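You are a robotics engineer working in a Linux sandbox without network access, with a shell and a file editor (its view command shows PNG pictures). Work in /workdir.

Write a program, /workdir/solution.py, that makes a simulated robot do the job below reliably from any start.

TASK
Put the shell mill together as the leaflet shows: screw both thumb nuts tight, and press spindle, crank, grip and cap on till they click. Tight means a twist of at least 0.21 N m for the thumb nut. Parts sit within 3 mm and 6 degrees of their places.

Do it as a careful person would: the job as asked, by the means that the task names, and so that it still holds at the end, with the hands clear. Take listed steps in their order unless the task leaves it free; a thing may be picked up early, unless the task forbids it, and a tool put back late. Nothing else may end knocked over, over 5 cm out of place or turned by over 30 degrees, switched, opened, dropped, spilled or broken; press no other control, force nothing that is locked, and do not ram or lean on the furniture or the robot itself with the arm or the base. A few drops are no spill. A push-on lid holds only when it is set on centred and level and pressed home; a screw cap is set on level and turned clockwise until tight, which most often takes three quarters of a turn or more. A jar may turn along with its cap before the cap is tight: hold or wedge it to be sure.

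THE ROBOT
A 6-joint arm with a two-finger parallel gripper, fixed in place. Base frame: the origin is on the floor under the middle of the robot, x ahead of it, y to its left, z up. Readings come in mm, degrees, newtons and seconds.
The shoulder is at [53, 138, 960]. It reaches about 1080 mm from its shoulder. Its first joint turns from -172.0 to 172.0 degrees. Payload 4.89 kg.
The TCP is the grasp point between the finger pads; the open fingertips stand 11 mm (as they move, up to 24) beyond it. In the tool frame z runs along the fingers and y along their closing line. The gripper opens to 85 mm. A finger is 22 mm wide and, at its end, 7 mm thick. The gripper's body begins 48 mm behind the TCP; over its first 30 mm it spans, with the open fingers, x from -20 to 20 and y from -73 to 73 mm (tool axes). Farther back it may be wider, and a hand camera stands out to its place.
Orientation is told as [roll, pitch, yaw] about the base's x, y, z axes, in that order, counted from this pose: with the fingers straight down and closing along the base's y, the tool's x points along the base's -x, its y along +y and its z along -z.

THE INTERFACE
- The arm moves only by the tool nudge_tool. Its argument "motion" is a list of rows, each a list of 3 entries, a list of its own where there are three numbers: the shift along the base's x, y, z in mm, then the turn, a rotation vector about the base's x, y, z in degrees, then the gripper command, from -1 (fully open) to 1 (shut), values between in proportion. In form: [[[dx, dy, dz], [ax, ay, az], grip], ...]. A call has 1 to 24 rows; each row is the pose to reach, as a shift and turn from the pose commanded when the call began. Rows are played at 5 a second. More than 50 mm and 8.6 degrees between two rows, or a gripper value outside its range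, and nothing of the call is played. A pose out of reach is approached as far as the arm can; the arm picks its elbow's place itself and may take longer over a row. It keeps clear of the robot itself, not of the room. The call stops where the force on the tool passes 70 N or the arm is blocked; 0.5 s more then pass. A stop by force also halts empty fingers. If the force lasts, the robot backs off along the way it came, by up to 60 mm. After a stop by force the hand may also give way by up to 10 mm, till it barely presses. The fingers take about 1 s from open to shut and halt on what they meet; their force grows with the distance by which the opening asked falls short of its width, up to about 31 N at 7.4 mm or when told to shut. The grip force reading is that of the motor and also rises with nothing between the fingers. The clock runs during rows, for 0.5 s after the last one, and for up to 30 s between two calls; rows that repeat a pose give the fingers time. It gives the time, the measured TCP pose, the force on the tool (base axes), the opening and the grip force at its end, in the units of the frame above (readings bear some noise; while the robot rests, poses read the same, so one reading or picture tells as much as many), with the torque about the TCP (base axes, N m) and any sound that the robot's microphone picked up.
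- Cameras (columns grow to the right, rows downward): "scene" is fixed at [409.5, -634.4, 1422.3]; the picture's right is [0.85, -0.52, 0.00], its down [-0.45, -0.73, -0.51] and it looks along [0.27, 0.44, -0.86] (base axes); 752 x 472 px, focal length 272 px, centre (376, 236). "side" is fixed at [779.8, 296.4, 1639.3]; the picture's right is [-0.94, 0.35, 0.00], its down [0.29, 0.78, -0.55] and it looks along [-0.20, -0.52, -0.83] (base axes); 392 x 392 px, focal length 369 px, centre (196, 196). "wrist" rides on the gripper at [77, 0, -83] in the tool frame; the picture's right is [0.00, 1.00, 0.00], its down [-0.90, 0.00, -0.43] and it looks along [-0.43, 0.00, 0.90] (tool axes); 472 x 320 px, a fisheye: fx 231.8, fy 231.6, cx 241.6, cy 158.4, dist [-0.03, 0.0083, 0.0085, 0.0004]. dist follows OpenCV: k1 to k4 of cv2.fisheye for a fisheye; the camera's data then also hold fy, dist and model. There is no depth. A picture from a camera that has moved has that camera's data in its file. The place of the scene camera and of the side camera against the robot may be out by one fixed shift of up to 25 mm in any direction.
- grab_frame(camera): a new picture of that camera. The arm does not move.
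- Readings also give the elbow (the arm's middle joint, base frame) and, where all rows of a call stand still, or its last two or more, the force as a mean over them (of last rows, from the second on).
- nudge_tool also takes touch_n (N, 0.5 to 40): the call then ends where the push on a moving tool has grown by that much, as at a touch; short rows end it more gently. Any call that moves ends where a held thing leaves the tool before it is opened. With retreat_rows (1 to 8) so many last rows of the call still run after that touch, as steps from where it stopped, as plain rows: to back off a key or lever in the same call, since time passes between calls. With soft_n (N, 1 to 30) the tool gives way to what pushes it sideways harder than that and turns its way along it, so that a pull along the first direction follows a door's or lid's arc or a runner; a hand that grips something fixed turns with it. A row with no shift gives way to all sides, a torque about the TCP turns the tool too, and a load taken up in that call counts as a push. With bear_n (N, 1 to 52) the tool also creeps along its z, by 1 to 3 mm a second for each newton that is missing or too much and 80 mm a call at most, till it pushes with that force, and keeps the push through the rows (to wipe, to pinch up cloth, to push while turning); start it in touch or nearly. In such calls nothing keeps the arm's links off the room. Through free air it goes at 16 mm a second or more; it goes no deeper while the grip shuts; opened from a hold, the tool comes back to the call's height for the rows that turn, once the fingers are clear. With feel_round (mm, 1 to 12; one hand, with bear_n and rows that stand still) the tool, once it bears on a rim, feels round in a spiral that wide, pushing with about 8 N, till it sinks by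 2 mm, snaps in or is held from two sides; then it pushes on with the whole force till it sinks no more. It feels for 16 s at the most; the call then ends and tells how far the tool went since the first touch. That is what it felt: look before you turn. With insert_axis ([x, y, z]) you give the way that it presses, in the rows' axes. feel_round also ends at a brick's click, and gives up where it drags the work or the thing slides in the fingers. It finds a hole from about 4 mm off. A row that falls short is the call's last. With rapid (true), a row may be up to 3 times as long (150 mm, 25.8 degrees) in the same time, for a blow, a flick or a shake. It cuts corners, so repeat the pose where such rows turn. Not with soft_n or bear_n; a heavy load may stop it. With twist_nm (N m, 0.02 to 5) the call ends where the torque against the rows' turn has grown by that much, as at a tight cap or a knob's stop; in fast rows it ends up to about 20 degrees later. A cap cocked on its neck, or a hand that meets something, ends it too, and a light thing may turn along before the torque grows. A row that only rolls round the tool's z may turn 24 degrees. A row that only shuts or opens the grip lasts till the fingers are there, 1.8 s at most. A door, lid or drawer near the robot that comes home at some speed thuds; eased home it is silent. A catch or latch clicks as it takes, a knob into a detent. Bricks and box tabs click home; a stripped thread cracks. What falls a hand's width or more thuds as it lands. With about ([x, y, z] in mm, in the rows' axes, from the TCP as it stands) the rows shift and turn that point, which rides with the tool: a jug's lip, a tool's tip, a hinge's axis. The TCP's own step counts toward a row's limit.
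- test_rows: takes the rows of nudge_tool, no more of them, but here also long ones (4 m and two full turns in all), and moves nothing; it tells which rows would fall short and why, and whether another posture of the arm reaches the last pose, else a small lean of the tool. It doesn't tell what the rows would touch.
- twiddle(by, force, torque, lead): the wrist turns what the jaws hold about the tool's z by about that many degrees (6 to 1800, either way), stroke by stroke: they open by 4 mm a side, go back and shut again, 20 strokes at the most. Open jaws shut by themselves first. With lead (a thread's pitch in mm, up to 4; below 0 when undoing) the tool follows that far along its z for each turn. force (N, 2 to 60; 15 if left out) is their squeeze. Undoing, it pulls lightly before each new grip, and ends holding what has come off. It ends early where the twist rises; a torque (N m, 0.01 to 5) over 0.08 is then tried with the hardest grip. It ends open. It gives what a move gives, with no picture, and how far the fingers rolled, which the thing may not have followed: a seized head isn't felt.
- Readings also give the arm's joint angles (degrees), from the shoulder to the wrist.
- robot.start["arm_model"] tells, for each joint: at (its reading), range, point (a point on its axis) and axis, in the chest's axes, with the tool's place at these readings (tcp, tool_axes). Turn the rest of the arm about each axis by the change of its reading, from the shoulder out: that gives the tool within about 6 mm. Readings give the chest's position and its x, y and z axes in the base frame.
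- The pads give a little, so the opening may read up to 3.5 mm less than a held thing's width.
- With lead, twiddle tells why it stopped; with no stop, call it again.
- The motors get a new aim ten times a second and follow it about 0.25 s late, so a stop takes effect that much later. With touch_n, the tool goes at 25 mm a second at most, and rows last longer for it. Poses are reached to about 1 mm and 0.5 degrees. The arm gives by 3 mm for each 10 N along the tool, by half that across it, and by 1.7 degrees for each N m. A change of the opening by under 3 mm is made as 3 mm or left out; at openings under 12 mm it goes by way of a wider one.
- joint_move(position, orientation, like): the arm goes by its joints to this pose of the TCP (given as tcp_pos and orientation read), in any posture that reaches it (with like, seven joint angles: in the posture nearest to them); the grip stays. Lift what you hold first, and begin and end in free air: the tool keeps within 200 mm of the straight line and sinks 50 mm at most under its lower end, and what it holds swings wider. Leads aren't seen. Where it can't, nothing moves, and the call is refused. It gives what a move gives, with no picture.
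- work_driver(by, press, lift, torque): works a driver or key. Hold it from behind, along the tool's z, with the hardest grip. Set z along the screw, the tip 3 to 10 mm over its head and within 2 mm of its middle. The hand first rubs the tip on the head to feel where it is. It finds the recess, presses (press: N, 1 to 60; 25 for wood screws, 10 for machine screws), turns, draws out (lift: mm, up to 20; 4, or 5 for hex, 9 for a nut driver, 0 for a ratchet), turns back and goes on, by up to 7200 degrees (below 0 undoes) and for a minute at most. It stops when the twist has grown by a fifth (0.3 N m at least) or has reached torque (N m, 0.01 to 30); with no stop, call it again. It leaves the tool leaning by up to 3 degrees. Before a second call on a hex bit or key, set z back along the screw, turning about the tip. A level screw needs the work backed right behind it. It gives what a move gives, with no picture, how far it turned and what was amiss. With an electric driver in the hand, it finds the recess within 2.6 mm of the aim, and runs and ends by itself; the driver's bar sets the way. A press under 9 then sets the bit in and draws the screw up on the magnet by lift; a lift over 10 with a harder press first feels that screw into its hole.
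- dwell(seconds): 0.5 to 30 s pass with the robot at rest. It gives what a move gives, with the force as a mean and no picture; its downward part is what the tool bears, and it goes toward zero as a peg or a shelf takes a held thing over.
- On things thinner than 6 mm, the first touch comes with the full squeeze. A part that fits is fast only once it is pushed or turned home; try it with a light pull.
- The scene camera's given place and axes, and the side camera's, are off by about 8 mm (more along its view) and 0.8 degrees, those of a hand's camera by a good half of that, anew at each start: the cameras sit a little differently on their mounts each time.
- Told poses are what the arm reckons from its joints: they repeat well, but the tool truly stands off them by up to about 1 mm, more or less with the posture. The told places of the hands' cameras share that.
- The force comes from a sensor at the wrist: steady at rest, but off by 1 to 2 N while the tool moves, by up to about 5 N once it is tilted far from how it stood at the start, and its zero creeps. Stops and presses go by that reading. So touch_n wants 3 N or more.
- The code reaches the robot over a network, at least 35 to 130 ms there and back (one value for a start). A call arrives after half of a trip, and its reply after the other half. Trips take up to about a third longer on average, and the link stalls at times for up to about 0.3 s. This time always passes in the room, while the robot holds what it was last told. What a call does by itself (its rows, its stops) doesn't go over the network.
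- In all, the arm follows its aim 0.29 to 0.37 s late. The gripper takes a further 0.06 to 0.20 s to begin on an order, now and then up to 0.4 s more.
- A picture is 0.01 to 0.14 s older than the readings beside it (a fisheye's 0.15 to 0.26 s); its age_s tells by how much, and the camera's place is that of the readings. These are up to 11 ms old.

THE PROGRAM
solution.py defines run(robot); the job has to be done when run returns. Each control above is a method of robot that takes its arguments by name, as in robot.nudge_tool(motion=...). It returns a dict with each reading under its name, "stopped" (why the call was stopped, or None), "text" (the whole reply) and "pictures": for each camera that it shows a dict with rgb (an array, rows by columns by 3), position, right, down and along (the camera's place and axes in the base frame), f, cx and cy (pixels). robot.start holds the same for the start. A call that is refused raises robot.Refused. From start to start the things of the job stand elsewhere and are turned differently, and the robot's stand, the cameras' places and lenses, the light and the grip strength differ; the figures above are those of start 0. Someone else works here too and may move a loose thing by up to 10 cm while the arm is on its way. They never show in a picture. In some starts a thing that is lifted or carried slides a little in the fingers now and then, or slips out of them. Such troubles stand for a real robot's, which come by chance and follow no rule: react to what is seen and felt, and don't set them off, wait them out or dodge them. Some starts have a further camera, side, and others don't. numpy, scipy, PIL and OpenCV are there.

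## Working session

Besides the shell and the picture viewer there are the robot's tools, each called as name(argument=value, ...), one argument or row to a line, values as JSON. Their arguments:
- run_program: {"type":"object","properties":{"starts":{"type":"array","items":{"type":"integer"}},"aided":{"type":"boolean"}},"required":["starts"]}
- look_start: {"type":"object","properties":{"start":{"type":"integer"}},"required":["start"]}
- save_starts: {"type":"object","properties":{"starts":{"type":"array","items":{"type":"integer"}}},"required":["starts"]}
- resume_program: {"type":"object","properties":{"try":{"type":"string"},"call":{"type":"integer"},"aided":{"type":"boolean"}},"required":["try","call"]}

Start 0 reads:
time: 0.0
tcp_pos: [536.8, 160.3, 1046.6]
orientation: [0.1, 0.1, 0.0]
contact_force: [0.0, 0.0, 0.0]
torque: [0.0, 0.0, 0.0]
width: 85.3
grasp_force: 0.1
joint angles: [3.1, 0.6, 0.0, 103.6, 104.1, 89.9, 3.0]
elbow: [64.0, 6.9, 1385.0]
chest position: [0.2, -0.1, 960.1]
chest axes: [[1.0, -0.0002, 0.0], [0.0002, 1.0, 0.0], [0.0, 0.0, 1.0]]
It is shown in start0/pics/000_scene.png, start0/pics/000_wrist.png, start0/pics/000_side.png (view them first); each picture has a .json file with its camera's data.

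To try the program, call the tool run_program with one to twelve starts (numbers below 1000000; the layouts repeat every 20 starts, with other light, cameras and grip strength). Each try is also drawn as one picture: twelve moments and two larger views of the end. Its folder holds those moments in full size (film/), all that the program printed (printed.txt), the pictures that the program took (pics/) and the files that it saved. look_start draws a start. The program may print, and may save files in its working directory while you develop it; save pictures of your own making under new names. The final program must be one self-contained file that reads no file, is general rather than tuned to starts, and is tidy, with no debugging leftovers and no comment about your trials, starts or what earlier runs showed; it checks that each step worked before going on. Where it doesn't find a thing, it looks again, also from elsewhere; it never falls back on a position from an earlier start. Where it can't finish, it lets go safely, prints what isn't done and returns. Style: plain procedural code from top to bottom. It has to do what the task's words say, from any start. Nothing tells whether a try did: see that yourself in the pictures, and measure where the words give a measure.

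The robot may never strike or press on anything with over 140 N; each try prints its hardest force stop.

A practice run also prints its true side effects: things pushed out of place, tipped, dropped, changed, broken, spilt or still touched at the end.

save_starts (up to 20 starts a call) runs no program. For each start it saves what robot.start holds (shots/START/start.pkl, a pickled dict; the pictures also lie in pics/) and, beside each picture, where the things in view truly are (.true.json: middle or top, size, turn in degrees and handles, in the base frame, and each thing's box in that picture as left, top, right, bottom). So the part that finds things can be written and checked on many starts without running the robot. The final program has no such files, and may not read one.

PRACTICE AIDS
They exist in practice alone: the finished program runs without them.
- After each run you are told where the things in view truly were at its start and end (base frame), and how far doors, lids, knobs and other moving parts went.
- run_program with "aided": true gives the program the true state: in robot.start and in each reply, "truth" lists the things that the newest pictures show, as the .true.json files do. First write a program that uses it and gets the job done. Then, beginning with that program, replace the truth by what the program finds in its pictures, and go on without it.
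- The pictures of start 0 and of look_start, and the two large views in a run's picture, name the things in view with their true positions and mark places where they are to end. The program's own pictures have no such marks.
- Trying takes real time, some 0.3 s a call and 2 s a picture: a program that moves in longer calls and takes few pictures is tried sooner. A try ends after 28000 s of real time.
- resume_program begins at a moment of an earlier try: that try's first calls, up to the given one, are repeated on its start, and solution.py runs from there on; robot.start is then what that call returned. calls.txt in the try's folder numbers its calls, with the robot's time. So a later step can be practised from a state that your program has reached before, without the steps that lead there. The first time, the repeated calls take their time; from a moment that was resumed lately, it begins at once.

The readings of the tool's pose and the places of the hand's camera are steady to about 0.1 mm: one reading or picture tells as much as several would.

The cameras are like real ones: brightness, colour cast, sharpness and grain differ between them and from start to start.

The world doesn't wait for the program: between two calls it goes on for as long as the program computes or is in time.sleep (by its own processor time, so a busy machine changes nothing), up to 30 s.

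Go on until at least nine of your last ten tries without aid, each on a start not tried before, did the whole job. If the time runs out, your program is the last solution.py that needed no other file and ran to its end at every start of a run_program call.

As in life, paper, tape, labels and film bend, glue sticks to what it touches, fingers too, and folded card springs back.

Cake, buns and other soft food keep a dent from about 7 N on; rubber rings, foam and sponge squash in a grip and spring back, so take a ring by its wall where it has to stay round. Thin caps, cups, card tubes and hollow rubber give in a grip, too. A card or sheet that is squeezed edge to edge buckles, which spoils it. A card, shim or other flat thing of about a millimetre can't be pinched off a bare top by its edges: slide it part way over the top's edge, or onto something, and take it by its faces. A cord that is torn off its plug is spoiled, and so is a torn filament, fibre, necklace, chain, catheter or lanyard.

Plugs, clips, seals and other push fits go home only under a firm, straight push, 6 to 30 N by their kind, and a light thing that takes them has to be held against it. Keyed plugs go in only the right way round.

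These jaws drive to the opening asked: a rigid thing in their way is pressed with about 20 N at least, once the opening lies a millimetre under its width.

```bash
cd /workdir; ls -laR . | head -100; nproc; free -g; python3 -c "import cv2, scipy, numpy; print(cv2.__version__, scipy.__version__, numpy.__version__)"; pip list 2>/dev/null
```

```text
.:
total 16
drwxr-xr-x  4 agent agent 4096 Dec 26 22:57 .
drwxr-xr-x 22 root  root  4096 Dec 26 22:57 ..
drwxr-xr-x  2 agent agent 4096 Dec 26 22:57 pics
drwxr-xr-x  3 agent agent 4096 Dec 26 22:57 start0

./pics:
total 8
drwxr-xr-x 2 agent agent 4096 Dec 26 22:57 .
drwxr-xr-x 4 agent agent 4096 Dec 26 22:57 ..

./start0:
total 12
drwxr-xr-x 3 agent agent 4096 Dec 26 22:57 .
drwxr-xr-x 4 agent agent 4096 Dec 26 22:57 ..
drwxr-xr-x 2 agent agent 4096 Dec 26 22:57 pics

./start0/pics:
total 980
drwxr-xr-x 2 agent agent   4096 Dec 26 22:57 .
drwxr-xr-x 3 agent agent   4096 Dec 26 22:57 ..
-rw-r--r-- 1 agent agent    196 Jan  1  1970 000_scene.json
-rw-r--r-- 1 agent agent 484747 Jan  1  1970 000_scene.png
-rw-r--r-- 1 agent agent    195 Jan  1  1970 000_side.json
-rw-r--r-- 1 agent agent 237597 Jan  1  1970 000_side.png
-rw-r--r-- 1 agent agent    267 Jan  1  1970 000_wrist.json
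-rw-r--r-- 1 agent agent 252130 Jan  1  1970 000_wrist.png
2
               total        used        free      shared  buff/cache   available
Mem:               3           0           3           0           0           3
Swap:              0           0           0
4.12.0 1.16.1 2.3.5
```

View /workdir/start0/pics/000_scene.png

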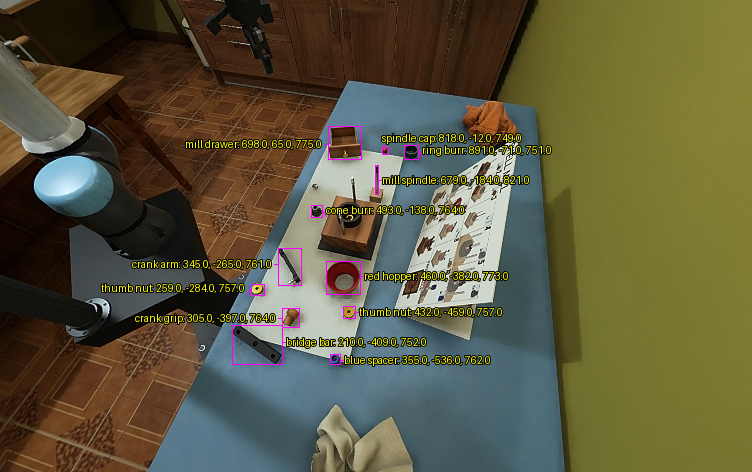

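View /workdir/start0/pics/000_wrist.png

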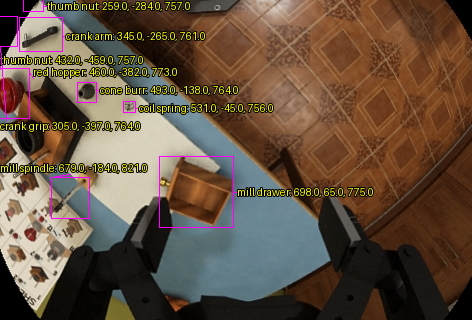

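View /workdir/start0/pics/000_side.png

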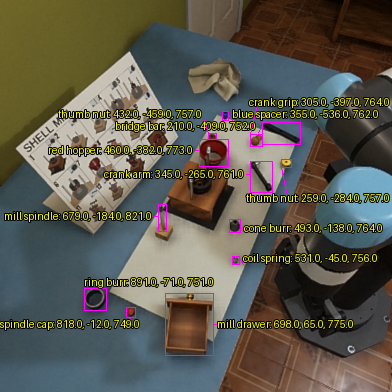

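save_starts(
  starts=[0,1,2,3,4,5,6,7,8,9,10,11,12,13,14,15,16,17,18,19],
)

```text
shots/0: start.pkl, pics/000_scene.true.json, pics/000_wrist.true.json, pics/000_side.true.json
shots/1: start.pkl, pics/000_scene.true.json, pics/000_wrist.true.json, pics/000_side.true.json
shots/2: start.pkl, pics/000_scene.true.json, pics/000_wrist.true.json, pics/000_side.true.json
shots/3: start.pkl, pics/000_scene.true.json, pics/000_wrist.true.json, pics/000_side.true.json
shots/4: start.pkl, pics/000_scene.true.json, pics/000_wrist.true.json, pics/000_side.true.json
shots/5: start.pkl, pics/000_scene.true.json, pics/000_wrist.true.json, pics/000_side.true.json
shots/6: start.pkl, pics/000_scene.true.json, pics/000_wrist.true.json, pics/000_side.true.json
shots/7: start.pkl, pics/000_scene.true.json, pics/000_wrist.true.json, pics/000_side.true.json
shots/8: start.pkl, pics/000_scene.true.json, pics/000_wrist.true.json, pics/000_side.true.json
shots/9: start.pkl, pics/000_scene.true.json, pics/000_wrist.true.json, pics/000_side.true.json
shots/10: start.pkl, pics/000_scene.true.json, pics/000_wrist.true.json, pics/000_side.true.json
shots/11: start.pkl, pics/000_scene.true.json, pics/000_wrist.true.json, pics/000_side.true.json
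shots/12: start.pkl, pics/000_scene.true.json, pics/000_wrist.true.json, pics/000_side.true.json
shots/13: start.pkl, pics/000_scene.true.json, pics/000_wrist.true.json, pics/000_side.true.json
shots/14: start.pkl, pics/000_scene.true.json, pics/000_wrist.true.json, pics/000_side.true.json
shots/15: start.pkl, pics/000_scene.true.json, pics/000_wrist.true.json, pics/000_side.true.json
shots/16: start.pkl, pics/000_scene.true.json, pics/000_wrist.true.json, pics/000_side.true.json
shots/17: start.pkl, pics/000_scene.true.json, pics/000_wrist.true.json, pics/000_side.true.json
shots/18: start.pkl, pics/000_scene.true.json, pics/000_wrist.true.json, pics/000_side.true.json
shots/19: start.pkl, pics/000_scene.true.json, pics/000_wrist.true.json, pics/000_side.true.json
```

```bash
cd /workdir; cat start0/pics/*.json; ls -R shots | head -40
```

```text
{"position": [409.5, -634.4, 1422.3], "right": [0.8531, -0.5217, 0.0], "down": [-0.4474, -0.7315, -0.5146], "along": [0.2685, 0.439, -0.8575], "f": 272.2, "cx": 376.0, "cy": 236.0, "age_s": 0.109}{"position": [779.8, 296.4, 1639.3], "right": [-0.9354, 0.3537, 0.0], "down": [0.2946, 0.7791, -0.5534], "along": [-0.1957, -0.5176, -0.8329], "f": 369.2, "cx": 196.0, "cy": 196.0, "age_s": 0.11}{"position": [459.8, 160.7, 1130.4], "right": [-0.0011, 1.0, 0.0013], "down": [0.9027, 0.0004, 0.4303], "along": [0.4303, 0.0017, -0.9027], "f": 231.8, "cx": 241.6, "cy": 158.4, "fy": 231.6, "dist": [-0.03, 0.0083, 0.0085, 0.0004], "model": "fisheye", "age_s": 0.229}shots:
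0
1
10
11
12
13
14
15
16
17
18
19
2
3
4
5
6
7
8
9

shots/0:
pics
start.pkl

shots/0/pics:
000_scene.json
000_scene.png
000_scene.true.json
000_side.json
000_side.png
000_side.true.json
000_wrist.json
000_wrist.png
000_wrist.true.json

shots/1:
pics
start.pkl
```

```bash
cd /workdir; cat shots/0/pics/000_scene.true.json; echo; python3 -c "
import pickle
d=pickle.load(open('shots/0/start.pkl','rb'))
for k,v in d.items():
    if k=='pictures':
        for c,p in v.items(): print(c,{a:(b if a!='rgb' else b.shape) for a,b in p.items()})
    else: print(k,':',v)
"
```

```text
{"time_s": 0.0, "things": [{"name": "mill drawer", "centre": [698.0, 65.0, 775.0], "size": [108.0, 128.0, 50.0], "yaw": -24.0, "tilt": 0, "foot_top_z": [750.0, 800.0], "box": [328, 126, 361, 159]}, {"name": "coil spring", "centre": [531.0, -45.0, 756.0], "size": [17.0, 16.0, 12.0], "yaw": -64.0, "tilt": 0, "foot_top_z": [750.0, 762.0]}, {"name": "cone burr", "centre": [493.0, -138.0, 764.0], "size": [32.0, 32.0, 28.0], "yaw": 164.0, "tilt": 0, "foot_top_z": [750.0, 778.0], "box": [311, 205, 322, 217]}, {"name": "ring burr", "centre": [891.0, -71.0, 751.0], "size": [48.0, 48.0, 22.0], "yaw": 67.0, "tilt": 0, "foot_top_z": [740.0, 762.0], "box": [404, 145, 418, 159]}, {"name": "red hopper", "centre": [460.0, -382.0, 773.0], "size": [86.0, 86.0, 46.0], "yaw": -135.0, "tilt": 0, "foot_top_z": [750.0, 796.0], "box": [326, 261, 360, 294]}, {"name": "bridge bar", "centre": [210.0, -409.0, 752.0], "size": [132.0, 22.0, 10.0], "yaw": -62.0, "tilt": 15, "foot_top_z": [740.0, 765.0], "box": [232, 325, 282, 364]}, {"name": "blue spacer", "centre": [355.0, -536.0, 762.0], "size": [20.0, 20.0, 23.0], "yaw": 47.0, "tilt": 0, "foot_top_z": [750.0, 773.0], "box": [330, 354, 340, 364]}, {"name": "mill spindle", "centre":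 [679.0, -184.0, 821.0], "size": [10.0, 10.0, 142.0], "yaw": -135.0, "tilt": 0, "foot_top_z": [750.0, 892.0], "box": [375, 165, 378, 194]}, {"name": "thumb nut", "centre": [432.0, -459.0, 757.0], "size": [28.0, 28.0, 14.0], "yaw": -161.0, "tilt": 0, "foot_top_z": [750.0, 764.0], "box": [343, 306, 355, 318]}, {"name": "thumb nut", "centre": [259.0, -284.0, 757.0], "size": [28.0, 28.0, 14.0], "yaw": -122.0, "tilt": 0, "foot_top_z": [750.0, 764.0], "box": [251, 284, 264, 295]}, {"name": "crank arm", "centre": [345.0, -265.0, 761.0], "size": [115.0, 24.0, 30.0], "yaw": -87.0, "tilt": 90, "foot_top_z": [749.0, 774.0], "box": [278, 248, 301, 285]}, {"name": "crank grip", "centre": [305.0, -397.0, 764.0], "size": [30.0, 30.0, 40.0], "yaw": -146.0, "tilt": 81, "foot_top_z": [746.0, 782.0], "box": [282, 308, 299, 327]}, {"name": "spindle cap", "centre": [818.0, -12.0, 749.0], "size": [20.0, 20.0, 17.0], "yaw": 119.0, "tilt": 0, "foot_top_z": [740.0, 757.0], "box": [382, 147, 388, 154]}]}
stopped : None
text : time: 0.0
tcp_pos: [536.8, 160.3, 1046.6]
orientation: [0.1, 0.1, 0.0]
contact_force: [0.0, 0.0, 0.0]
torque: [0.0, 0.0, 0.0]
width: 85.3
grasp_force: 0.1
joint angles: [3.1, 0.6, 0.0, 103.6, 104.1, 89.9, 3.0]
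elbow: [64.0, 6.9, 1385.0]
chest position: [0.2, -0.1, 960.1]
chest axes: [[1.0, -0.0002, 0.0], [0.0002, 1.0, 0.0], [0.0, 0.0, 1.0]]
time : 0.0
tcp_pos : [536.8, 160.3, 1046.6]
orientation : [0.1, 0.1, 0.0]
contact_force : [0.0, 0.0, 0.0]
torque : [0.0, 0.0, 0.0]
width : 85.3
grasp_force : 0.1
joint angles : [3.1, 0.6, 0.0, 103.6, 104.1, 89.9, 3.0]
elbow : [64.0, 6.9, 1385.0]
chest position : [0.2, -0.1, 960.1]
chest axes : [[1.0, -0.0002, 0.0], [0.0002, 1.0, 0.0], [0.0, 0.0, 1.0]]
scene {'position': array([ 409.5, -634.4, 1422.3]), 'right': array([ 0.8531, -0.5217,  0.    ]), 'down': array([-0.4474, -0.7315, -0.5146]), 'along': array([ 0.2685,  0.439 , -0.8575]), 'f': 272.2, 'cx': 376.0, 'cy': 236.0, 'age_s': 0.109, 'rgb': (472, 752, 3)}
wrist {'position': array([ 459.8,  160.7, 1130.4]), 'right': array([-0.0011,  1.    ,  0.0013]), 'down': array([9.027e-01, 4.000e-04, 4.303e-01]), 'along': array([ 0.4303,  0.0017, -0.9027]), 'f': 231.8, 'cx': 241.6, 'cy': 158.4, 'fy': 231.6, 'dist': array([-0.03  ,  0.0083,  0.0085,  0.0004]), 'model': 'fisheye', 'age_s': 0.229, 'rgb': (320, 472, 3)}
side {'position': array([ 779.8,  296.4, 1639.3]), 'right': array([-0.9354,  0.3537,  0.    ]), 'down': array([ 0.2946,  0.7791, -0.5534]), 'along': array([-0.1957, -0.5176, -0.8329]), 'f': 369.2, 'cx': 196.0, 'cy': 196.0, 'age_s': 0.11, 'rgb': (392, 392, 3)}
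arm_model : {'at': [3.05, 0.65, 0.0, 103.56, 104.14, 89.85, 3.01], 'range': [[-170.0, 170.0], [-95.0, 112.0], [0.0, 0.0], [2.0, 164.0], [-66.0, 273.0], [-170.0, 170.0], [-175.0, 175.0]], 'point': [[60.0, 0.0, 0.0], [52.7, 137.8, 0.0], [52.7, 137.8, 0.0], [64.4, 7.2, 425.0], [443.9, 27.5, 328.8], [437.1, 154.3, 328.8], [536.9, 159.9, 228.7]], 'axis': [[0.0, 0.0, 1.0], [-0.0532, 0.9986, 0.0], [0.0, 0.0, 0.0], [-0.0532, 0.9986, 0.0], [0.0532, -0.9986, 0.0], [-0.9986, -0.0532, 0.0011], [-0.0012, 0.0025, -1.0]], 'slides': [False, False, False, False, False, False, False], 'tcp': [536.7, 160.2, 86.6], 'tool_axes': [[-1.0, -0.0007, 0.0012], [-0.0007, 1.0, 0.0025], [-0.0012, 0.0025, -1.0]]}
```

```bash
cd /workdir; mkdir -p v; python3 -c "
import cv2,numpy as np
ims=[cv2.imread(f'shots/{i}/pics/000_scene.png') for i in range(20)]
print([i.shape for i in ims])
for j in range(0,20,4):
    t=[cv2.resize(i,(752,472)) for i in ims[j:j+4]]
    cv2.imwrite(f'v/scene{j}.png',np.vstack([np.hstack(t[:2]),np.hstack(t[2:])]))
im=ims[0][110:390,210:540]
cv2.imwrite('v/a.png',cv2.resize(im,None,fx=4,fy=4,interpolation=cv2.INTER_CUBIC))
"
```

```text
[(472, 752, 3), (472, 752, 3), (472, 752, 3), (472, 752, 3), (472, 752, 3), (472, 752, 3), (472, 752, 3), (472, 752, 3), (472, 752, 3), (472, 752, 3), (472, 752, 3), (472, 752, 3), (472, 752, 3), (472, 752, 3), (472, 752, 3), (472, 752, 3), (472, 752, 3), (472, 752, 3), (472, 752, 3), (472, 752, 3)]
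```

View /workdir/v/a.png

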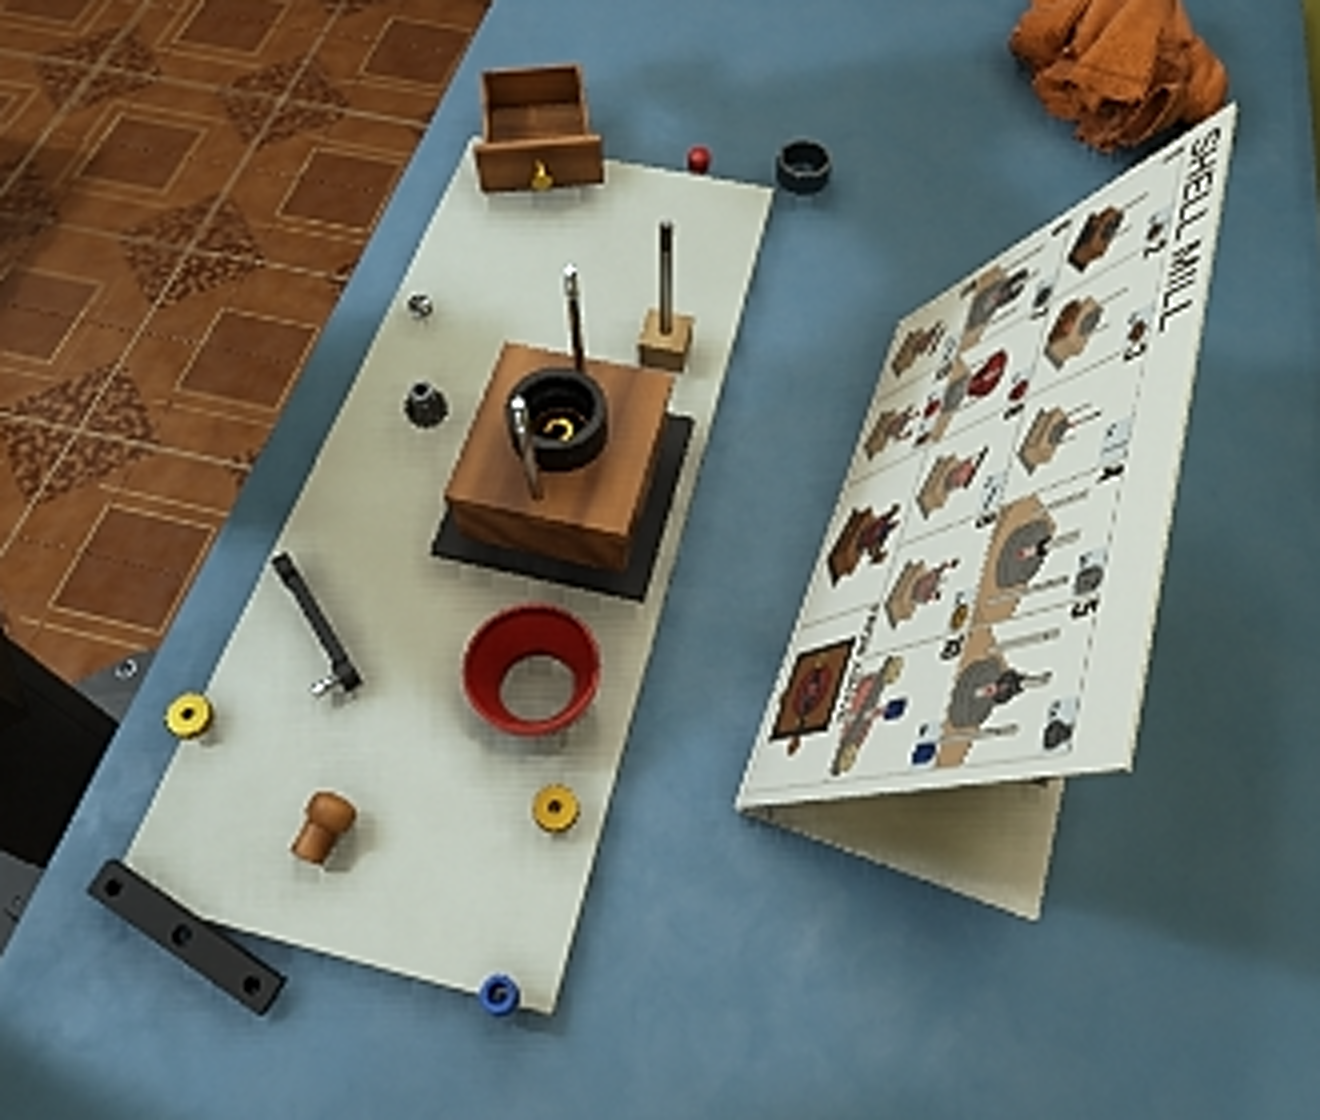

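View /workdir/v/scene0.png

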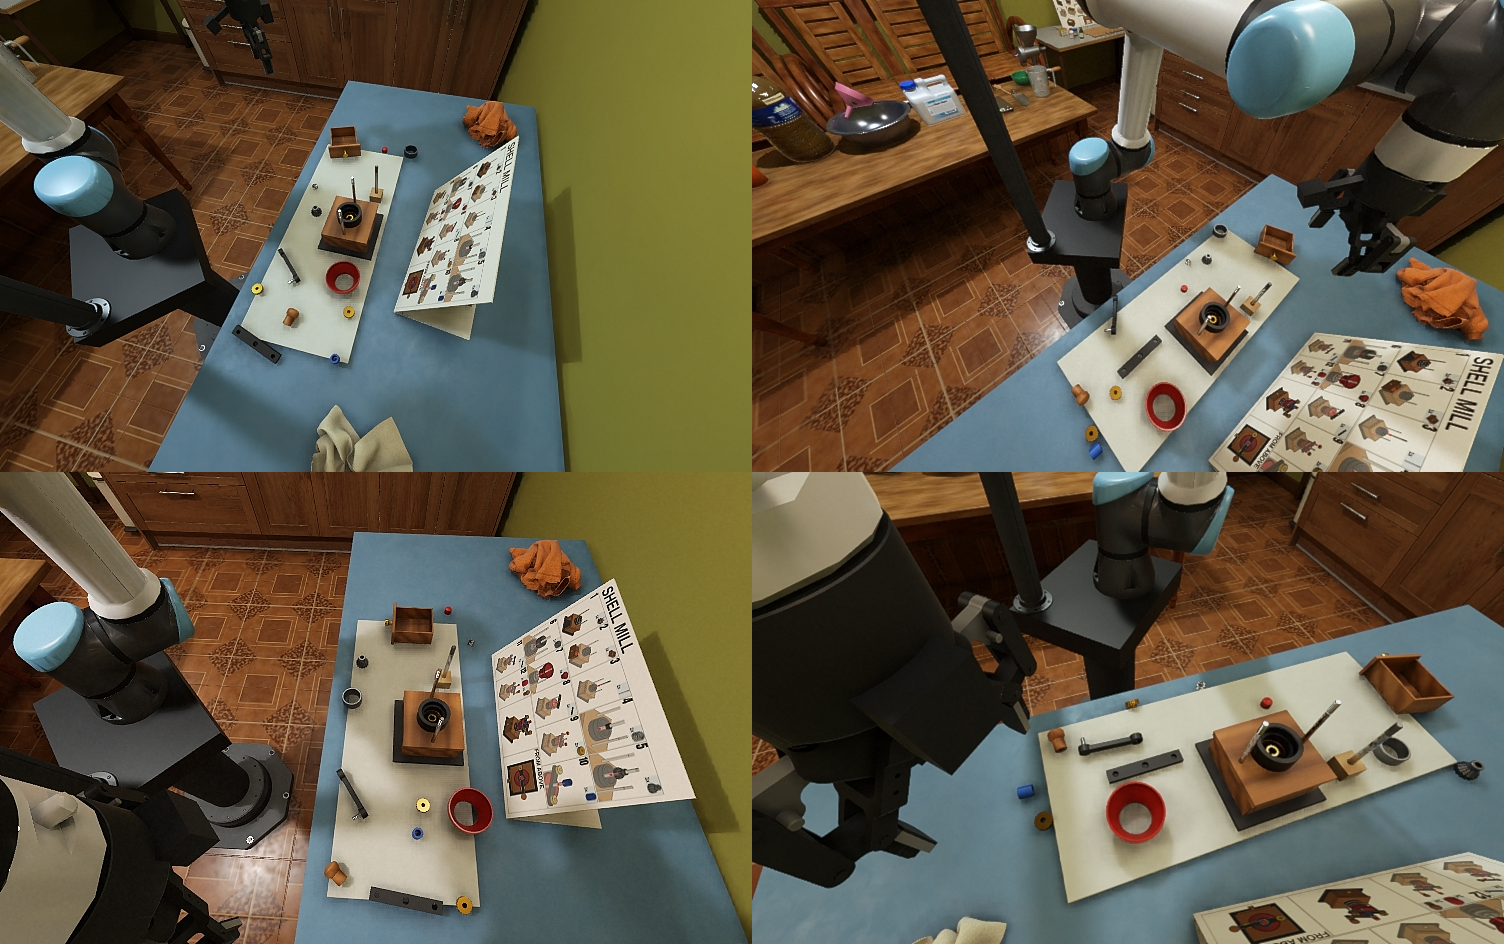

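```bash
cd /workdir; cat > tools_truth.py <<'E'
import json,glob,pickle
def truth(s):
    out=[]
    for c in ['scene','side','wrist']:
        try: t=json.load(open(f'/workdir/shots/{s}/pics/000_{c}.true.json'))['things']
        except FileNotFoundError: continue
        for x in t:
            if not any(o['name']==x['name'] and o['centre']==x['centre'] for o in out): out.append(x)
    return out
E
python3 -c "
from tools_truth import *
import collections
by=collections.defaultdict(list)
for s in range(20):
    for x in truth(s): by[x['name']].append((s,x))
for n,l in by.items():
    print(n,l[0][1]['size'],len(l), set(tuple(x['size']) for s,x in l), set(k for s,x in l for k in x))
    print('   ','; '.join('%d:(%d,%d,%d) y%d t%d'%(s,*x['centre'],x['yaw'],x['tilt']) for s,x in l))
for s in range(20):
    d=pickle.load(open(f'shots/{s}/start.pkl','rb'))
    print(s,d['tcp_pos'],d['orientation'],d['chest position'],list(d['pictures']),d['pictures']['scene']['position'],d['pictures']['scene']['f'],d['pictures']['wrist']['f'])
"
```

```text
mill drawer [108.0, 128.0, 50.0] 20 {(108.0, 128.0, 50.0)} {'box', 'foot_top_z', 'name', 'size', 'centre', 'yaw', 'tilt'}
    0:(698,65,775) y-24 t0; 1:(661,-111,772) y-23 t5; 2:(699,-251,775) y-136 t0; 3:(685,-13,772) y-143 t7; 4:(757,69,772) y94 t6; 5:(674,-18,773) y125 t9; 6:(699,-105,775) y-135 t0; 7:(671,-39,775) y-20 t0; 8:(617,-88,775) y57 t0; 9:(629,-35,775) y-135 t0; 10:(837,-254,770) y-106 t6; 11:(596,-10,774) y-68 t7; 12:(646,-21,775) y-37 t0; 13:(593,-70,775) y-135 t0; 14:(798,12,773) y-110 t7; 15:(694,-44,774) y138 t11; 16:(558,-176,775) y-135 t0; 17:(781,-25,775) y-56 t0; 18:(645,34,775) y-155 t0; 19:(634,-23,775) y-159 t0
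coil spring [17.0, 16.0, 12.0] 20 {(17.0, 16.0, 12.0)} {'box', 'foot_top_z', 'name', 'size', 'centre', 'yaw', 'tilt'}
    0:(531,-45,756) y-64 t0; 1:(378,-187,756) y75 t0; 2:(801,-396,746) y-24 t0; 3:(334,-187,746) y-45 t0; 4:(482,-165,756) y30 t0; 5:(431,-94,746) y-147 t0; 6:(564,-146,756) y100 t0; 7:(794,-207,756) y-147 t0; 8:(719,-331,746) y46 t0; 9:(633,-372,746) y-39 t0; 10:(593,-215,756) y-12 t0; 11:(450,-120,756) y-174 t0; 12:(749,-168,756) y151 t0; 13:(772,-123,746) y129 t0; 14:(696,-441,746) y179 t0; 15:(440,-255,756) y144 t0; 16:(663,-149,748) y137 t90; 17:(856,-96,756) y-167 t0; 18:(538,-98,756) y-9 t0; 19:(753,-291,746) y127 t0
cone burr [32.0, 32.0, 28.0] 20 {(32.0, 32.0, 28.0)} {'box', 'foot_top_z', 'name', 'size', 'centre', 'yaw', 'tilt'}
    0:(493,-138,764) y164 t0; 1:(438,-174,764) y-63 t0; 2:(532,-253,764) y67 t0; 3:(799,-157,754) y163 t0; 4:(434,-89,760) y4 t31; 5:(399,-199,764) y-74 t0; 6:(491,-233,764) y63 t0; 7:(756,-173,764) y-56 t0; 8:(824,-229,754) y3 t0; 9:(444,-106,764) y78 t0; 10:(692,-293,764) y114 t0; 11:(376,-199,764) y142 t0; 12:(819,-113,754) y76 t0; 13:(443,-115,764) y85 t0; 14:(598,-93,764) y-19 t0; 15:(520,-178,764) y-66 t0; 16:(409,-181,759) y-151 t26; 17:(560,-133,764) y-105 t0; 18:(771,-110,764) y-119 t0; 19:(721,-156,764) y-40 t0
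ring burr [48.0, 48.0, 22.0] 20 {(48.0, 48.0, 22.0)} {'box', 'foot_top_z', 'name', 'size', 'centre', 'yaw', 'tilt'}
    0:(891,-71,751) y67 t0; 1:(496,-55,761) y-95 t0; 2:(441,-321,761) y127 t0; 3:(675,-187,761) y-135 t0; 4:(879,-60,751) y-128 t0; 5:(807,-122,751) y-8 t0; 6:(763,-23,756) y-49 t13; 7:(513,-131,761) y132 t0; 8:(423,-257,761) y152 t0; 9:(787,-139,761) y4 t0; 10:(645,-170,761) y-22 t0; 11:(680,-194,761) y-42 t0; 12:(681,-139,761) y4 t0; 13:(733,-158,761) y-19 t0; 14:(896,-59,751) y139 t0; 15:(877,-184,751) y-138 t0; 16:(737,-307,751) y123 t0; 17:(542,-216,761) y-23 t0; 18:(814,-164,751) y-162 t0; 19:(494,-126,761) y-92 t0
red hopper [86.0, 86.0, 46.0] 20 {(86.0, 86.0, 46.0)} {'box', 'foot_top_z', 'name', 'size', 'centre', 'yaw', 'tilt'}
    0:(460,-382,773) y-135 t0; 1:(298,-576,773) y70 t0; 2:(443,-680,773) y35 t0; 3:(335,-488,773) y35 t0; 4:(478,-397,773) y-158 t0; 5:(272,-596,773) y-24 t0; 6:(467,-513,773) y-150 t0; 7:(424,-488,773) y-135 t0; 8:(365,-600,773) y134 t0; 9:(404,-460,773) y-119 t0; 10:(445,-668,773) y-94 t0; 11:(306,-525,773) y47 t0; 12:(453,-502,773) y-153 t0; 13:(368,-528,773) y-43 t0; 14:(535,-508,773) y20 t0; 15:(441,-546,773) y-135 t0; 16:(354,-559,773) y-135 t0; 17:(530,-453,773) y-135 t0; 18:(408,-466,773) y6 t0; 19:(440,-521,773) y55 t0
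bridge bar [132.0, 22.0, 10.0] 20 {(132.0, 22.0, 10.0)} {'box', 'foot_top_z', 'name', 'size', 'centre', 'yaw', 'tilt'}
    0:(210,-409,752) y-62 t15; 1:(240,-474,755) y-135 t0; 2:(245,-708,755) y128 t0; 3:(311,-403,755) y-135 t0; 4:(382,-332,755) y-135 t0; 5:(315,-385,755) y40 t0; 6:(384,-473,755) y48 t0; 7:(321,-659,751) y-40 t40; 8:(338,-477,755) y45 t0; 9:(346,-355,755) y-135 t0; 10:(282,-619,755) y-161 t0; 11:(276,-438,755) y-135 t0; 12:(329,-651,755) y176 t0; 13:(311,-403,755) y-135 t0; 14:(453,-403,755) y-135 t0; 15:(382,-474,755) y-135 t0; 16:(276,-509,755) y-135 t0; 17:(427,-546,755) y-57 t0; 18:(346,-330,755) y101 t0; 19:(321,-420,755) y115 t0
blue spacer [20.0, 20.0, 23.0] 20 {(20.0, 20.0, 23.0)} {'box', 'foot_top_z', 'name', 'size', 'centre', 'yaw', 'tilt'}
    0:(355,-536,762) y47 t0; 1:(158,-661,749) y132 t90; 2:(341,-642,762) y-58 t0; 3:(156,-530,749) y132 t90; 4:(419,-460,762) y1 t0; 5:(228,-415,762) y-33 t0; 6:(303,-535,762) y-37 t0; 7:(242,-479,762) y-115 t0; 8:(271,-689,752) y67 t0; 9:(158,-448,749) y-53 t90; 10:(135,-637,749) y-42 t90; 11:(196,-364,762) y-60 t0; 12:(390,-581,762) y-127 t0; 13:(154,-503,752) y-49 t0; 14:(309,-424,762) y56 t0; 15:(223,-484,762) y59 t0; 16:(130,-567,762) y81 t0; 17:(386,-599,749) y-46 t90; 18:(209,-453,762) y-19 t0; 19:(194,-431,762) y2 t0
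mill spindle [10.0, 10.0, 142.0] 20 {(10.0, 10.0, 142.0)} {'box', 'foot_top_z', 'name', 'size', 'centre', 'yaw', 'tilt'}
    0:(679,-184,821) y-135 t0; 1:(537,-325,821) y-135 t0; 2:(643,-431,821) y-135 t0; 3:(608,-255,821) y-135 t0; 4:(679,-184,821) y-135 t0; 5:(608,-255,821) y-135 t0; 6:(714,-290,821) y-135 t0; 7:(643,-290,821) y-135 t0; 8:(608,-325,821) y-135 t0; 9:(643,-219,821) y-135 t0; 10:(643,-431,821) y-135 t0; 11:(573,-290,821) y-135 t0; 12:(643,-290,821) y-135 t0; 13:(608,-255,821) y-135 t0; 14:(750,-255,821) y-135 t0; 15:(679,-325,821) y-135 t0; 16:(573,-361,821) y-135 t0; 17:(750,-255,821) y-135 t0; 18:(643,-219,821) y-135 t0; 19:(643,-290,821) y-135 t0
thumb nut [28.0, 28.0, 14.0] 40 {(28.0, 28.0, 14.0)} {'box', 'foot_top_z', 'name', 'size', 'centre', 'yaw', 'tilt'}
    0:(432,-459,757) y-161 t0; 0:(259,-284,757) y-122 t0; 1:(144,-634,747) y51 t0; 1:(188,-557,757) y-152 t0; 2:(388,-612,757) y100 t0; 2:(318,-782,757) y-59 t0; 3:(210,-555,747) y62 t0; 3:(233,-295,753) y-124 t58; 4:(328,-501,757) y158 t0; 4:(278,-459,757) y-4 t0; 5:(190,-526,752) y-39 t53; 5:(238,-496,757) y-18 t0; 6:(397,-576,757) y-26 t0; 6:(342,-435,757) y32 t0; 7:(368,-574,757) y-5 t0; 7:(344,-519,757) y117 t0; 8:(281,-445,757) y61 t0; 8:(224,-562,757) y-158 t0; 9:(212,-342,757) y171 t0; 9:(299,-575,747) y134 t0; 10:(355,-764,757) y-33 t0; 10:(301,-721,757) y142 t0; 11:(163,-536,757) y-45 t0; 11:(241,-564,757) y-123 t0; 12:(251,-374,757) y150 t0; 12:(248,-540,757) y-102 t0; 13:(224,-494,757) y105 t0; 13:(279,-603,757) y-53 t0; 14:(390,-496,757) y12 t0; 14:(331,-525,752) y-52 t53; 15:(368,-581,757) y-117 t0; 15:(268,-603,752) y166 t52; 16:(232,-652,757) y62 t0; 16:(303,-617,757) y-53 t0; 17:(499,-537,757) y-179 t0; 17:(329,-339,752) y-64 t49; 18:(150,-415,752) y-109 t55; 18:(242,-515,754) y-30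 t90; 19:(322,-617,757) y-180 t0; 19:(259,-462,757) y171 t0
crank arm [115.0, 24.0, 30.0] 20 {(115.0, 24.0, 30.0)} {'box', 'foot_top_z', 'name', 'size', 'centre', 'yaw', 'tilt'}
    0:(345,-265,761) y-87 t90; 1:(156,-373,756) y-86 t95; 2:(287,-494,761) y-100 t90; 3:(235,-389,761) y-139 t90; 4:(350,-259,761) y79 t90; 5:(272,-343,765) y-135 t0; 6:(312,-359,756) y-153 t108; 7:(310,-405,761) y30 t90; 8:(193,-396,756) y-104 t93; 9:(307,-308,765) y-135 t0; 10:(253,-504,758) y-92 t94; 11:(236,-379,765) y-135 t0; 12:(307,-379,765) y-135 t0; 13:(231,-313,754) y-171 t124; 14:(361,-359,759) y-33 t90; 15:(343,-414,765) y-135 t0; 16:(234,-431,761) y-171 t90; 17:(256,-446,756) y-98 t95; 18:(238,-337,759) y136 t90; 19:(364,-565,761) y-49 t90
crank grip [30.0, 30.0, 40.0] 20 {(30.0, 30.0, 40.0)} {'box', 'foot_top_z', 'name', 'size', 'centre', 'yaw', 'tilt'}
    0:(305,-397,764) y-146 t81; 1:(110,-568,764) y140 t81; 2:(178,-590,764) y-13 t80; 3:(155,-432,764) y-39 t81; 4:(195,-350,763) y-161 t73; 5:(108,-420,760) y143 t57; 6:(416,-634,764) y-150 t80; 7:(146,-455,760) y99 t57; 8:(287,-631,764) y-70 t80; 9:(232,-390,764) y126 t81; 10:(381,-567,764) y-4 t80; 11:(84,-467,764) y49 t78; 12:(333,-530,764) y-67 t80; 13:(216,-563,754) y-81 t81; 14:(352,-635,754) y132 t80; 15:(285,-682,754) y163 t80; 16:(106,-508,763) y147 t73; 17:(322,-534,754) y-165 t80; 18:(329,-549,764) y-97 t80; 19:(232,-613,754) y-107 t80
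spindle cap [20.0, 20.0, 17.0] 20 {(20.0, 20.0, 17.0)} {'box', 'foot_top_z', 'name', 'size', 'centre', 'yaw', 'tilt'}
    0:(818,-12,749) y119 t0; 1:(360,-282,758) y74 t0; 2:(842,-274,749) y-41 t0; 3:(462,-180,758) y-50 t0; 4:(842,-22,749) y-33 t0; 5:(752,-180,758) y126 t0; 6:(883,-146,749) y-141 t0; 7:(727,-205,758) y40 t0; 8:(780,-151,749) y-70 t0; 9:(503,-53,758) y-94 t0; 10:(461,-346,758) y164 t0; 11:(742,-144,749) y2 t0; 12:(802,-246,749) y163 t0; 13:(701,-37,749) y-57 t0; 14:(635,-55,758) y-151 t0; 15:(618,-130,758) y78 t0; 16:(790,-238,749) y61 t0; 17:(920,-231,750) y-113 t86; 18:(792,-55,749) y-164 t0; 19:(839,-130,749) y135 t0
mill box [156.0, 156.0, 178.0] 12 {(156.0, 156.0, 178.0)} {'box', 'foot_top_z', 'name', 'size', 'centre', 'yaw', 'tilt'}
    1:(410,-396,839) y-135 t0; 3:(481,-325,839) y-135 t0; 4:(552,-255,839) y-135 t0; 6:(587,-361,839) y-135 t0; 7:(516,-361,839) y-135 t0; 8:(481,-396,839) y-135 t0; 9:(516,-290,839) y-135 t0; 12:(516,-361,839) y-135 t0; 13:(481,-325,839) y-135 t0; 14:(622,-325,839) y-135 t0; 16:(445,-431,839) y-135 t0; 17:(622,-325,839) y-135 t0
shell mill leaflet [420.0, 193.0, 265.0] 4 {(420.0, 193.0, 265.0)} {'box', 'foot_top_z', 'name', 'size', 'centre', 'yaw', 'tilt'}
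    1:(607,-591,873) y-138 t0; 9:(702,-536,873) y-140 t0; 13:(692,-455,873) y-130 t0; 14:(855,-513,873) y-125 t0
white board [680.0, 280.0, 38.0] 9 {(680.0, 280.0, 38.0)} {'box', 'foot_top_z', 'name', 'size', 'centre', 'yaw', 'tilt'}
    1:(375,-361,759) y-135 t0; 4:(516,-219,759) y-135 t0; 6:(552,-325,759) y-135 t0; 9:(481,-255,759) y-135 t0; 12:(481,-325,759) y-135 t0; 13:(445,-290,759) y-135 t0; 14:(587,-290,759) y-135 t0; 16:(410,-396,759) y-135 t0; 17:(587,-290,759) y-135 t0Traceback (most recent call last):
  File "<string>", line 8, in <module>
    print(n,l[0][1]['size'],len(l), set(tuple(x['size']) for s,x in l), set(k for s,x in l for k in x))
            ~~~~~~~^^^^^^^^
KeyError: 'size'
```

look_start(
  start=2,
)

```text
time: 0.0
tcp_pos: [117.8, -547.8, 1128.0]
orientation: [-0.1, 0.0, 0.0]
contact_force: [0.0, 0.0, 0.0]
torque: [0.0, 0.0, 0.0]
width: 85.0
grasp_force: 0.0
joint angles: [-98.1, 5.7, 0.0, 86.3, 92.0, 90.0, -98.1]
elbow: [60.9, -43.0, 1383.2]
chest position: [0.1, 0.0, 960.0]
chest axes: [[1.0, 0.0, 0.0], [0.0, 1.0, 0.0], [0.0, 0.0, 1.0]]
pictures: runs/002_start2/pics/000_scene.png, runs/002_start2/pics/000_wrist.png, runs/002_start2/pics/000_side.png
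```

```bash
cd /workdir; python3 -c "
from tools_truth import *
import collections
by=collections.defaultdict(list)
for s in range(20):
    for x in truth(s): by[x['name']].append((s,x))
for n,l in by.items():
    if 'size' not in l[0][1] or n in ('mill box','white board','shell mill leaflet'): print(n,len(l),l[0]); continue
print(list(by))
for s in range(20):
    d=pickle.load(open(f'shots/{s}/start.pkl','rb'))
    print(s,d['tcp_pos'],d['orientation'],d['chest position'],list(d['pictures']),d['pictures']['scene']['position'],d['pictures']['scene']['f'],d['pictures']['wrist']['f'],d['joint angles'])
"
```

```text
mill box 12 (1, {'name': 'mill box', 'centre': [410.0, -396.0, 839.0], 'size': [156.0, 156.0, 178.0], 'yaw': -135.0, 'tilt': 0, 'foot_top_z': [750.0, 928.0], 'box': [412, 285, 499, 376]})
shell mill leaflet 4 (1, {'name': 'shell mill leaflet', 'centre': [607.0, -591.0, 873.0], 'size': [420.0, 193.0, 265.0], 'yaw': -138.0, 'tilt': 0, 'foot_top_z': [740.0, 1005.0], 'box': [456, 332, 752, 472]})
white board 9 (1, {'name': 'white board', 'centre': [375.0, -361.0, 759.0], 'size': [680.0, 280.0, 38.0], 'yaw': -135.0, 'tilt': 0, 'foot_top_z': [740.0, 778.0], 'box': [305, 230, 548, 472]})
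straining cloth 4 (3, {'name': 'straining cloth', 'centre': [225.0, -793.0, 760.0], 'corners': [[243.0, -685.0, 743.0], [159.0, -789.0, 741.0], [255.0, -904.0, 741.0], [334.0, -766.0, 741.0]], 'top_z': 808.0, 'own_corners': [[241.0, -729.0, 741.0], [159.0, -789.0, 741.0], [185.0, -864.0, 741.0], [334.0, -766.0, 741.0]], 'lies_open': 0.29, 'box': [161, 444, 254, 472]})
['mill drawer', 'coil spring', 'cone burr', 'ring burr', 'red hopper', 'bridge bar', 'blue spacer', 'mill spindle', 'thumb nut', 'crank arm', 'crank grip', 'spindle cap', 'mill box', 'shell mill leaflet', 'white board', 'straining cloth']
0 [536.8, 160.3, 1046.6] [0.1, 0.1, 0.0] [0.2, -0.1, 960.1] ['scene', 'wrist', 'side'] [ 409.5 -634.4 1422.3] 272.2 231.8 [3.1, 0.6, 0.0, 103.6, 104.1, 89.9, 3.0]
1 [517.7, -381.0, 1116.7] [0.0, 0.0, 0.0] [0.1, -0.1, 959.8] ['scene', 'wrist', 'side'] [ 218.2 -627.8 1425.3] 254.6 231.8 [-52.8, 12.1, 0.0, 80.4, 92.4, 90.0, -52.8]
2 [117.8, -547.8, 1128.0] [-0.1, 0.0, 0.0] [0.1, 0.0, 960.0] ['scene', 'wrist', 'side'] [ 231.2 -637.2 1421.6] 315.6 231.8 [-98.1, 5.7, 0.0, 86.3, 92.0, 90.0, -98.1]
3 [257.1, -588.2, 1052.6] [-0.1, 0.0, 0.0] [-0.1, -0.1, 960.1] ['scene', 'wrist', 'side'] [ 390.6 -632.1 1263.1] 313.4 231.8 [-83.9, 16.5, 0.0, 84.3, 100.8, 90.1, -83.9]
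4 [263.0, -344.5, 1066.6] [0.0, 0.0, 0.0] [0.1, -0.2, 960.1] ['scene', 'wrist', 'side'] [ 218.2 -631.3 1422.7] 318.3 231.8 [-79.1, -15.0, 0.0, 114.1, 99.1, 90.0, -79.1]
5 [573.5, 87.4, 1115.0] [0.2, 0.0, 0.0] [-0.3, -0.0, 960.1] ['scene', 'wrist', 'side'] [ 397.6 -629.  1424.2] 290.5 231.8 [-5.3, 1.7, 0.0, 92.4, 94.0, 89.8, -5.3]
6 [435.9, -383.9, 1125.2] [-0.1, 0.0, 0.0] [0.0, -0.0, 960.1] ['scene', 'wrist', 'side'] [ 248.4  480.4 1444.4] 260.0 231.8 [-60.0, 3.9, 0.0, 88.6, 92.5, 90.0, -60.0]
7 [315.0, -551.3, 1105.2] [0.0, 0.0, 0.0] [-0.0, 0.1, 960.0] ['scene', 'wrist', 'side'] [  73.4 -502.1 1266.2] 299.0 231.8 [-77.9, 13.8, 0.0, 79.9, 93.7, 90.0, -77.9]
8 [605.5, -94.4, 1073.4] [0.0, 0.0, 0.0] [0.2, -0.0, 959.8] ['scene', 'wrist', 'side'] [ 390.9 -633.3 1422.8] 308.2 231.8 [-23.8, 6.9, 0.0, 92.9, 99.8, 90.0, -23.8]
9 [453.5, -264.6, 1050.6] [0.0, 0.0, 0.0] [-0.0, 0.0, 960.1] ['scene', 'wrist', 'side'] [ 233.7 -643.2 1420.8] 359.2 231.8 [-50.3, -3.5, 0.0, 107.1, 103.5, 90.0, -50.3]
10 [92.4, -553.3, 1129.5] [0.0, 0.0, 0.1] [0.0, -0.2, 959.9] ['scene', 'wrist', 'side'] [ 218.6 -494.3 1417.8] 326.1 231.8 [-100.6, 6.2, 0.0, 85.4, 91.7, 90.0, -100.7]
11 [176.3, -611.5, 1070.8] [0.0, 0.0, 0.0] [0.0, 0.0, 959.8] ['scene', 'wrist', 'side'] [ 390.8 -496.8 1418.6] 295.1 231.8 [-91.6, 16.4, 0.0, 81.7, 98.1, 90.0, -91.6]
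12 [249.0, -538.3, 1059.8] [0.0, 0.0, 0.0] [0.0, 0.0, 960.1] ['scene', 'wrist', 'side'] [ 391.4 -486.1 1421.3] 259.4 231.8 [-84.2, 9.5, 0.0, 91.9, 101.4, 90.0, -84.2]
13 [434.4, -251.4, 1095.1] [0.0, -0.1, 0.0] [-0.0, 0.1, 960.0] ['scene', 'wrist', 'side'] [ 396.  -626.8 1266.3] 278.3 231.8 [-51.2, -8.0, 0.0, 104.4, 96.5, 90.0, -51.2]
14 [517.2, -318.1, 1049.9] [0.0, 0.0, 0.1] [0.1, -0.0, 959.9] ['scene', 'wrist', 'side'] [  69.3 -485.2 1266.9] 334.5 231.8 [-48.7, 7.9, 0.0, 95.2, 103.1, 90.1, -48.8]
15 [560.1, 22.0, 1033.5] [0.0, 0.0, 0.0] [-0.1, -0.0, 960.1] ['scene', 'wrist', 'side'] [ 409.4 -635.9 1421.6] 274.6 231.8 [-13.0, 0.8, 0.0, 105.4, 106.2, 90.0, -13.0]
16 [378.1, -275.4, 1064.3] [0.0, 0.0, 0.1] [-0.0, 0.0, 959.9] ['scene', 'wrist', 'side'] [ 387.3  478.9 1427.2] 307.3 231.8 [-59.5, -11.8, 0.0, 112.0, 100.2, 89.9, -59.6]
17 [371.4, -339.7, 1069.5] [0.0, 0.0, 0.0] [-0.1, -0.2, 959.9] ['scene', 'wrist', 'side'] [ 408.6 -637.5 1420.7] 390.3 231.8 [-64.4, -6.0, 0.0, 106.5, 100.5, 90.0, -64.4]
18 [520.9, 35.3, 1116.8] [0.0, 0.0, 0.1] [0.1, 0.0, 960.0] ['scene', 'wrist', 'side'] [ 219.4  471.  1272.3] 295.1 231.8 [-12.4, -6.6, 0.0, 100.0, 93.3, 90.0, -12.6]
19 [561.2, -8.8, 1110.4] [-0.2, 0.0, 0.0] [-0.1, 0.1, 960.0] ['scene', 'wrist', 'side'] [ 406.7 -632.9 1262.4] 252.0 231.8 [-16.4, -1.0, 0.0, 95.8, 94.8, 90.1, -16.4]
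```

View /workdir/runs/002_start2/pics/000_scene.png

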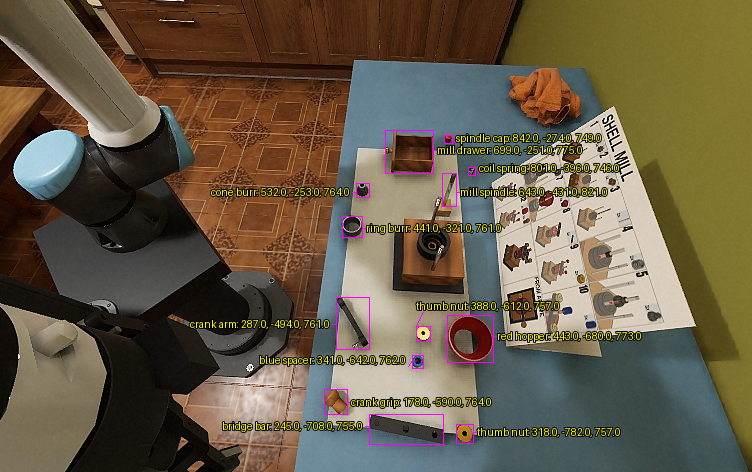

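```bash
cd /workdir; cat > base.py <<'E'
import numpy as np, cv2, pickle, time
from scipy.spatial.transform import Rotation as Rot
R0 = np.diag([-1., 1., -1.])
S = {}
def rz(a): return Rot.from_euler('z', a, degrees=True).as_matrix()
def rv(v): return Rot.from_rotvec(np.asarray(v, float), degrees=True).as_matrix()
def ori(o): return Rot.from_euler('xyz', o, degrees=True).as_matrix() @ R0
def begin(robot):
    S['robot'] = robot; S['r'] = robot.start
    S['p'] = np.array(robot.start['tcp_pos']); S['R'] = ori(robot.start['orientation']); S['g'] = -1.0
def show(r, tag=''):
    print(tag, 't', r['time'], 'p', r['tcp_pos'], 'o', r['orientation'], 'F', r['contact_force'], 'T', r['torque'], 'w', r['width'], 'gf', r['grasp_force'], 'stop', r['stopped'])
def go(p, R=None, g=None, step=40, astep=8, hold=0, **kw):
    p = np.array(p, float); R = S['R'] if R is None else R; g = S['g'] if g is None else g
    while True:
        d = p - S['p']; a = Rot.from_matrix(R @ S['R'].T).as_rotvec(degrees=True)
        n = int(max(1, np.ceil(np.linalg.norm(d)/step), np.ceil(np.linalg.norm(a)/astep)))
        m = min(n, 24-hold)
        rows = [[list(d*(i+1)/n), list(a*(i+1)/n), g] for i in range(m)]
        if m == n: rows += [rows[-1]]*hold
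        r = S['robot'].nudge_tool(motion=rows, **kw)
        S['p'] = S['p'] + d*m/n; S['R'] = rv(a*m/n) @ S['R']; S['g'] = g; S['r'] = r
        if r['stopped']:
            S['p'] = np.array(r['tcp_pos']); S['R'] = ori(r['orientation']); return r
        if m == n: return r
def snap(name, cam='wrist'):
    r = S['robot'].grab_frame(camera=cam)
    pic = r['pictures'][cam]
    pickle.dump((pic, {k: v for k, v in r.items() if k != 'pictures'}), open(name + '.pkl', 'wb'))
    cv2.imwrite(name + '.png', pic['rgb'][:, :, ::-1])
    return pic
E
cat > body.py <<'E'
def run(robot):
    begin(robot)
    box = np.array([552., -255, 750]); U = np.array([-1, -1, 0])/2**.5; V = np.array([1, -1, 0])/2**.5; Z = np.array([0, 0, 1.])
    r = go(box + Z*330, rz(-45) @ R0); print(r['text']); print({k: v for k, v in r.items() if k not in ('pictures', 'text')}, list(r['pictures']))
    snap('top')
    R = rz(-45) @ rv([0, -30, 0]) @ R0
    i = 0
    for h, v in ((270, 195), (215, 170)):
        for u in (-150, -75, 0, 75, 150):
            r = go(box + U*u + V*v + Z*h, R, hold=1); show(r)
            snap('leaf%d' % i); i += 1
    go(S['p'] + Z*100)
E
cat base.py body.py > solution.py
```

```text
(no output)
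```

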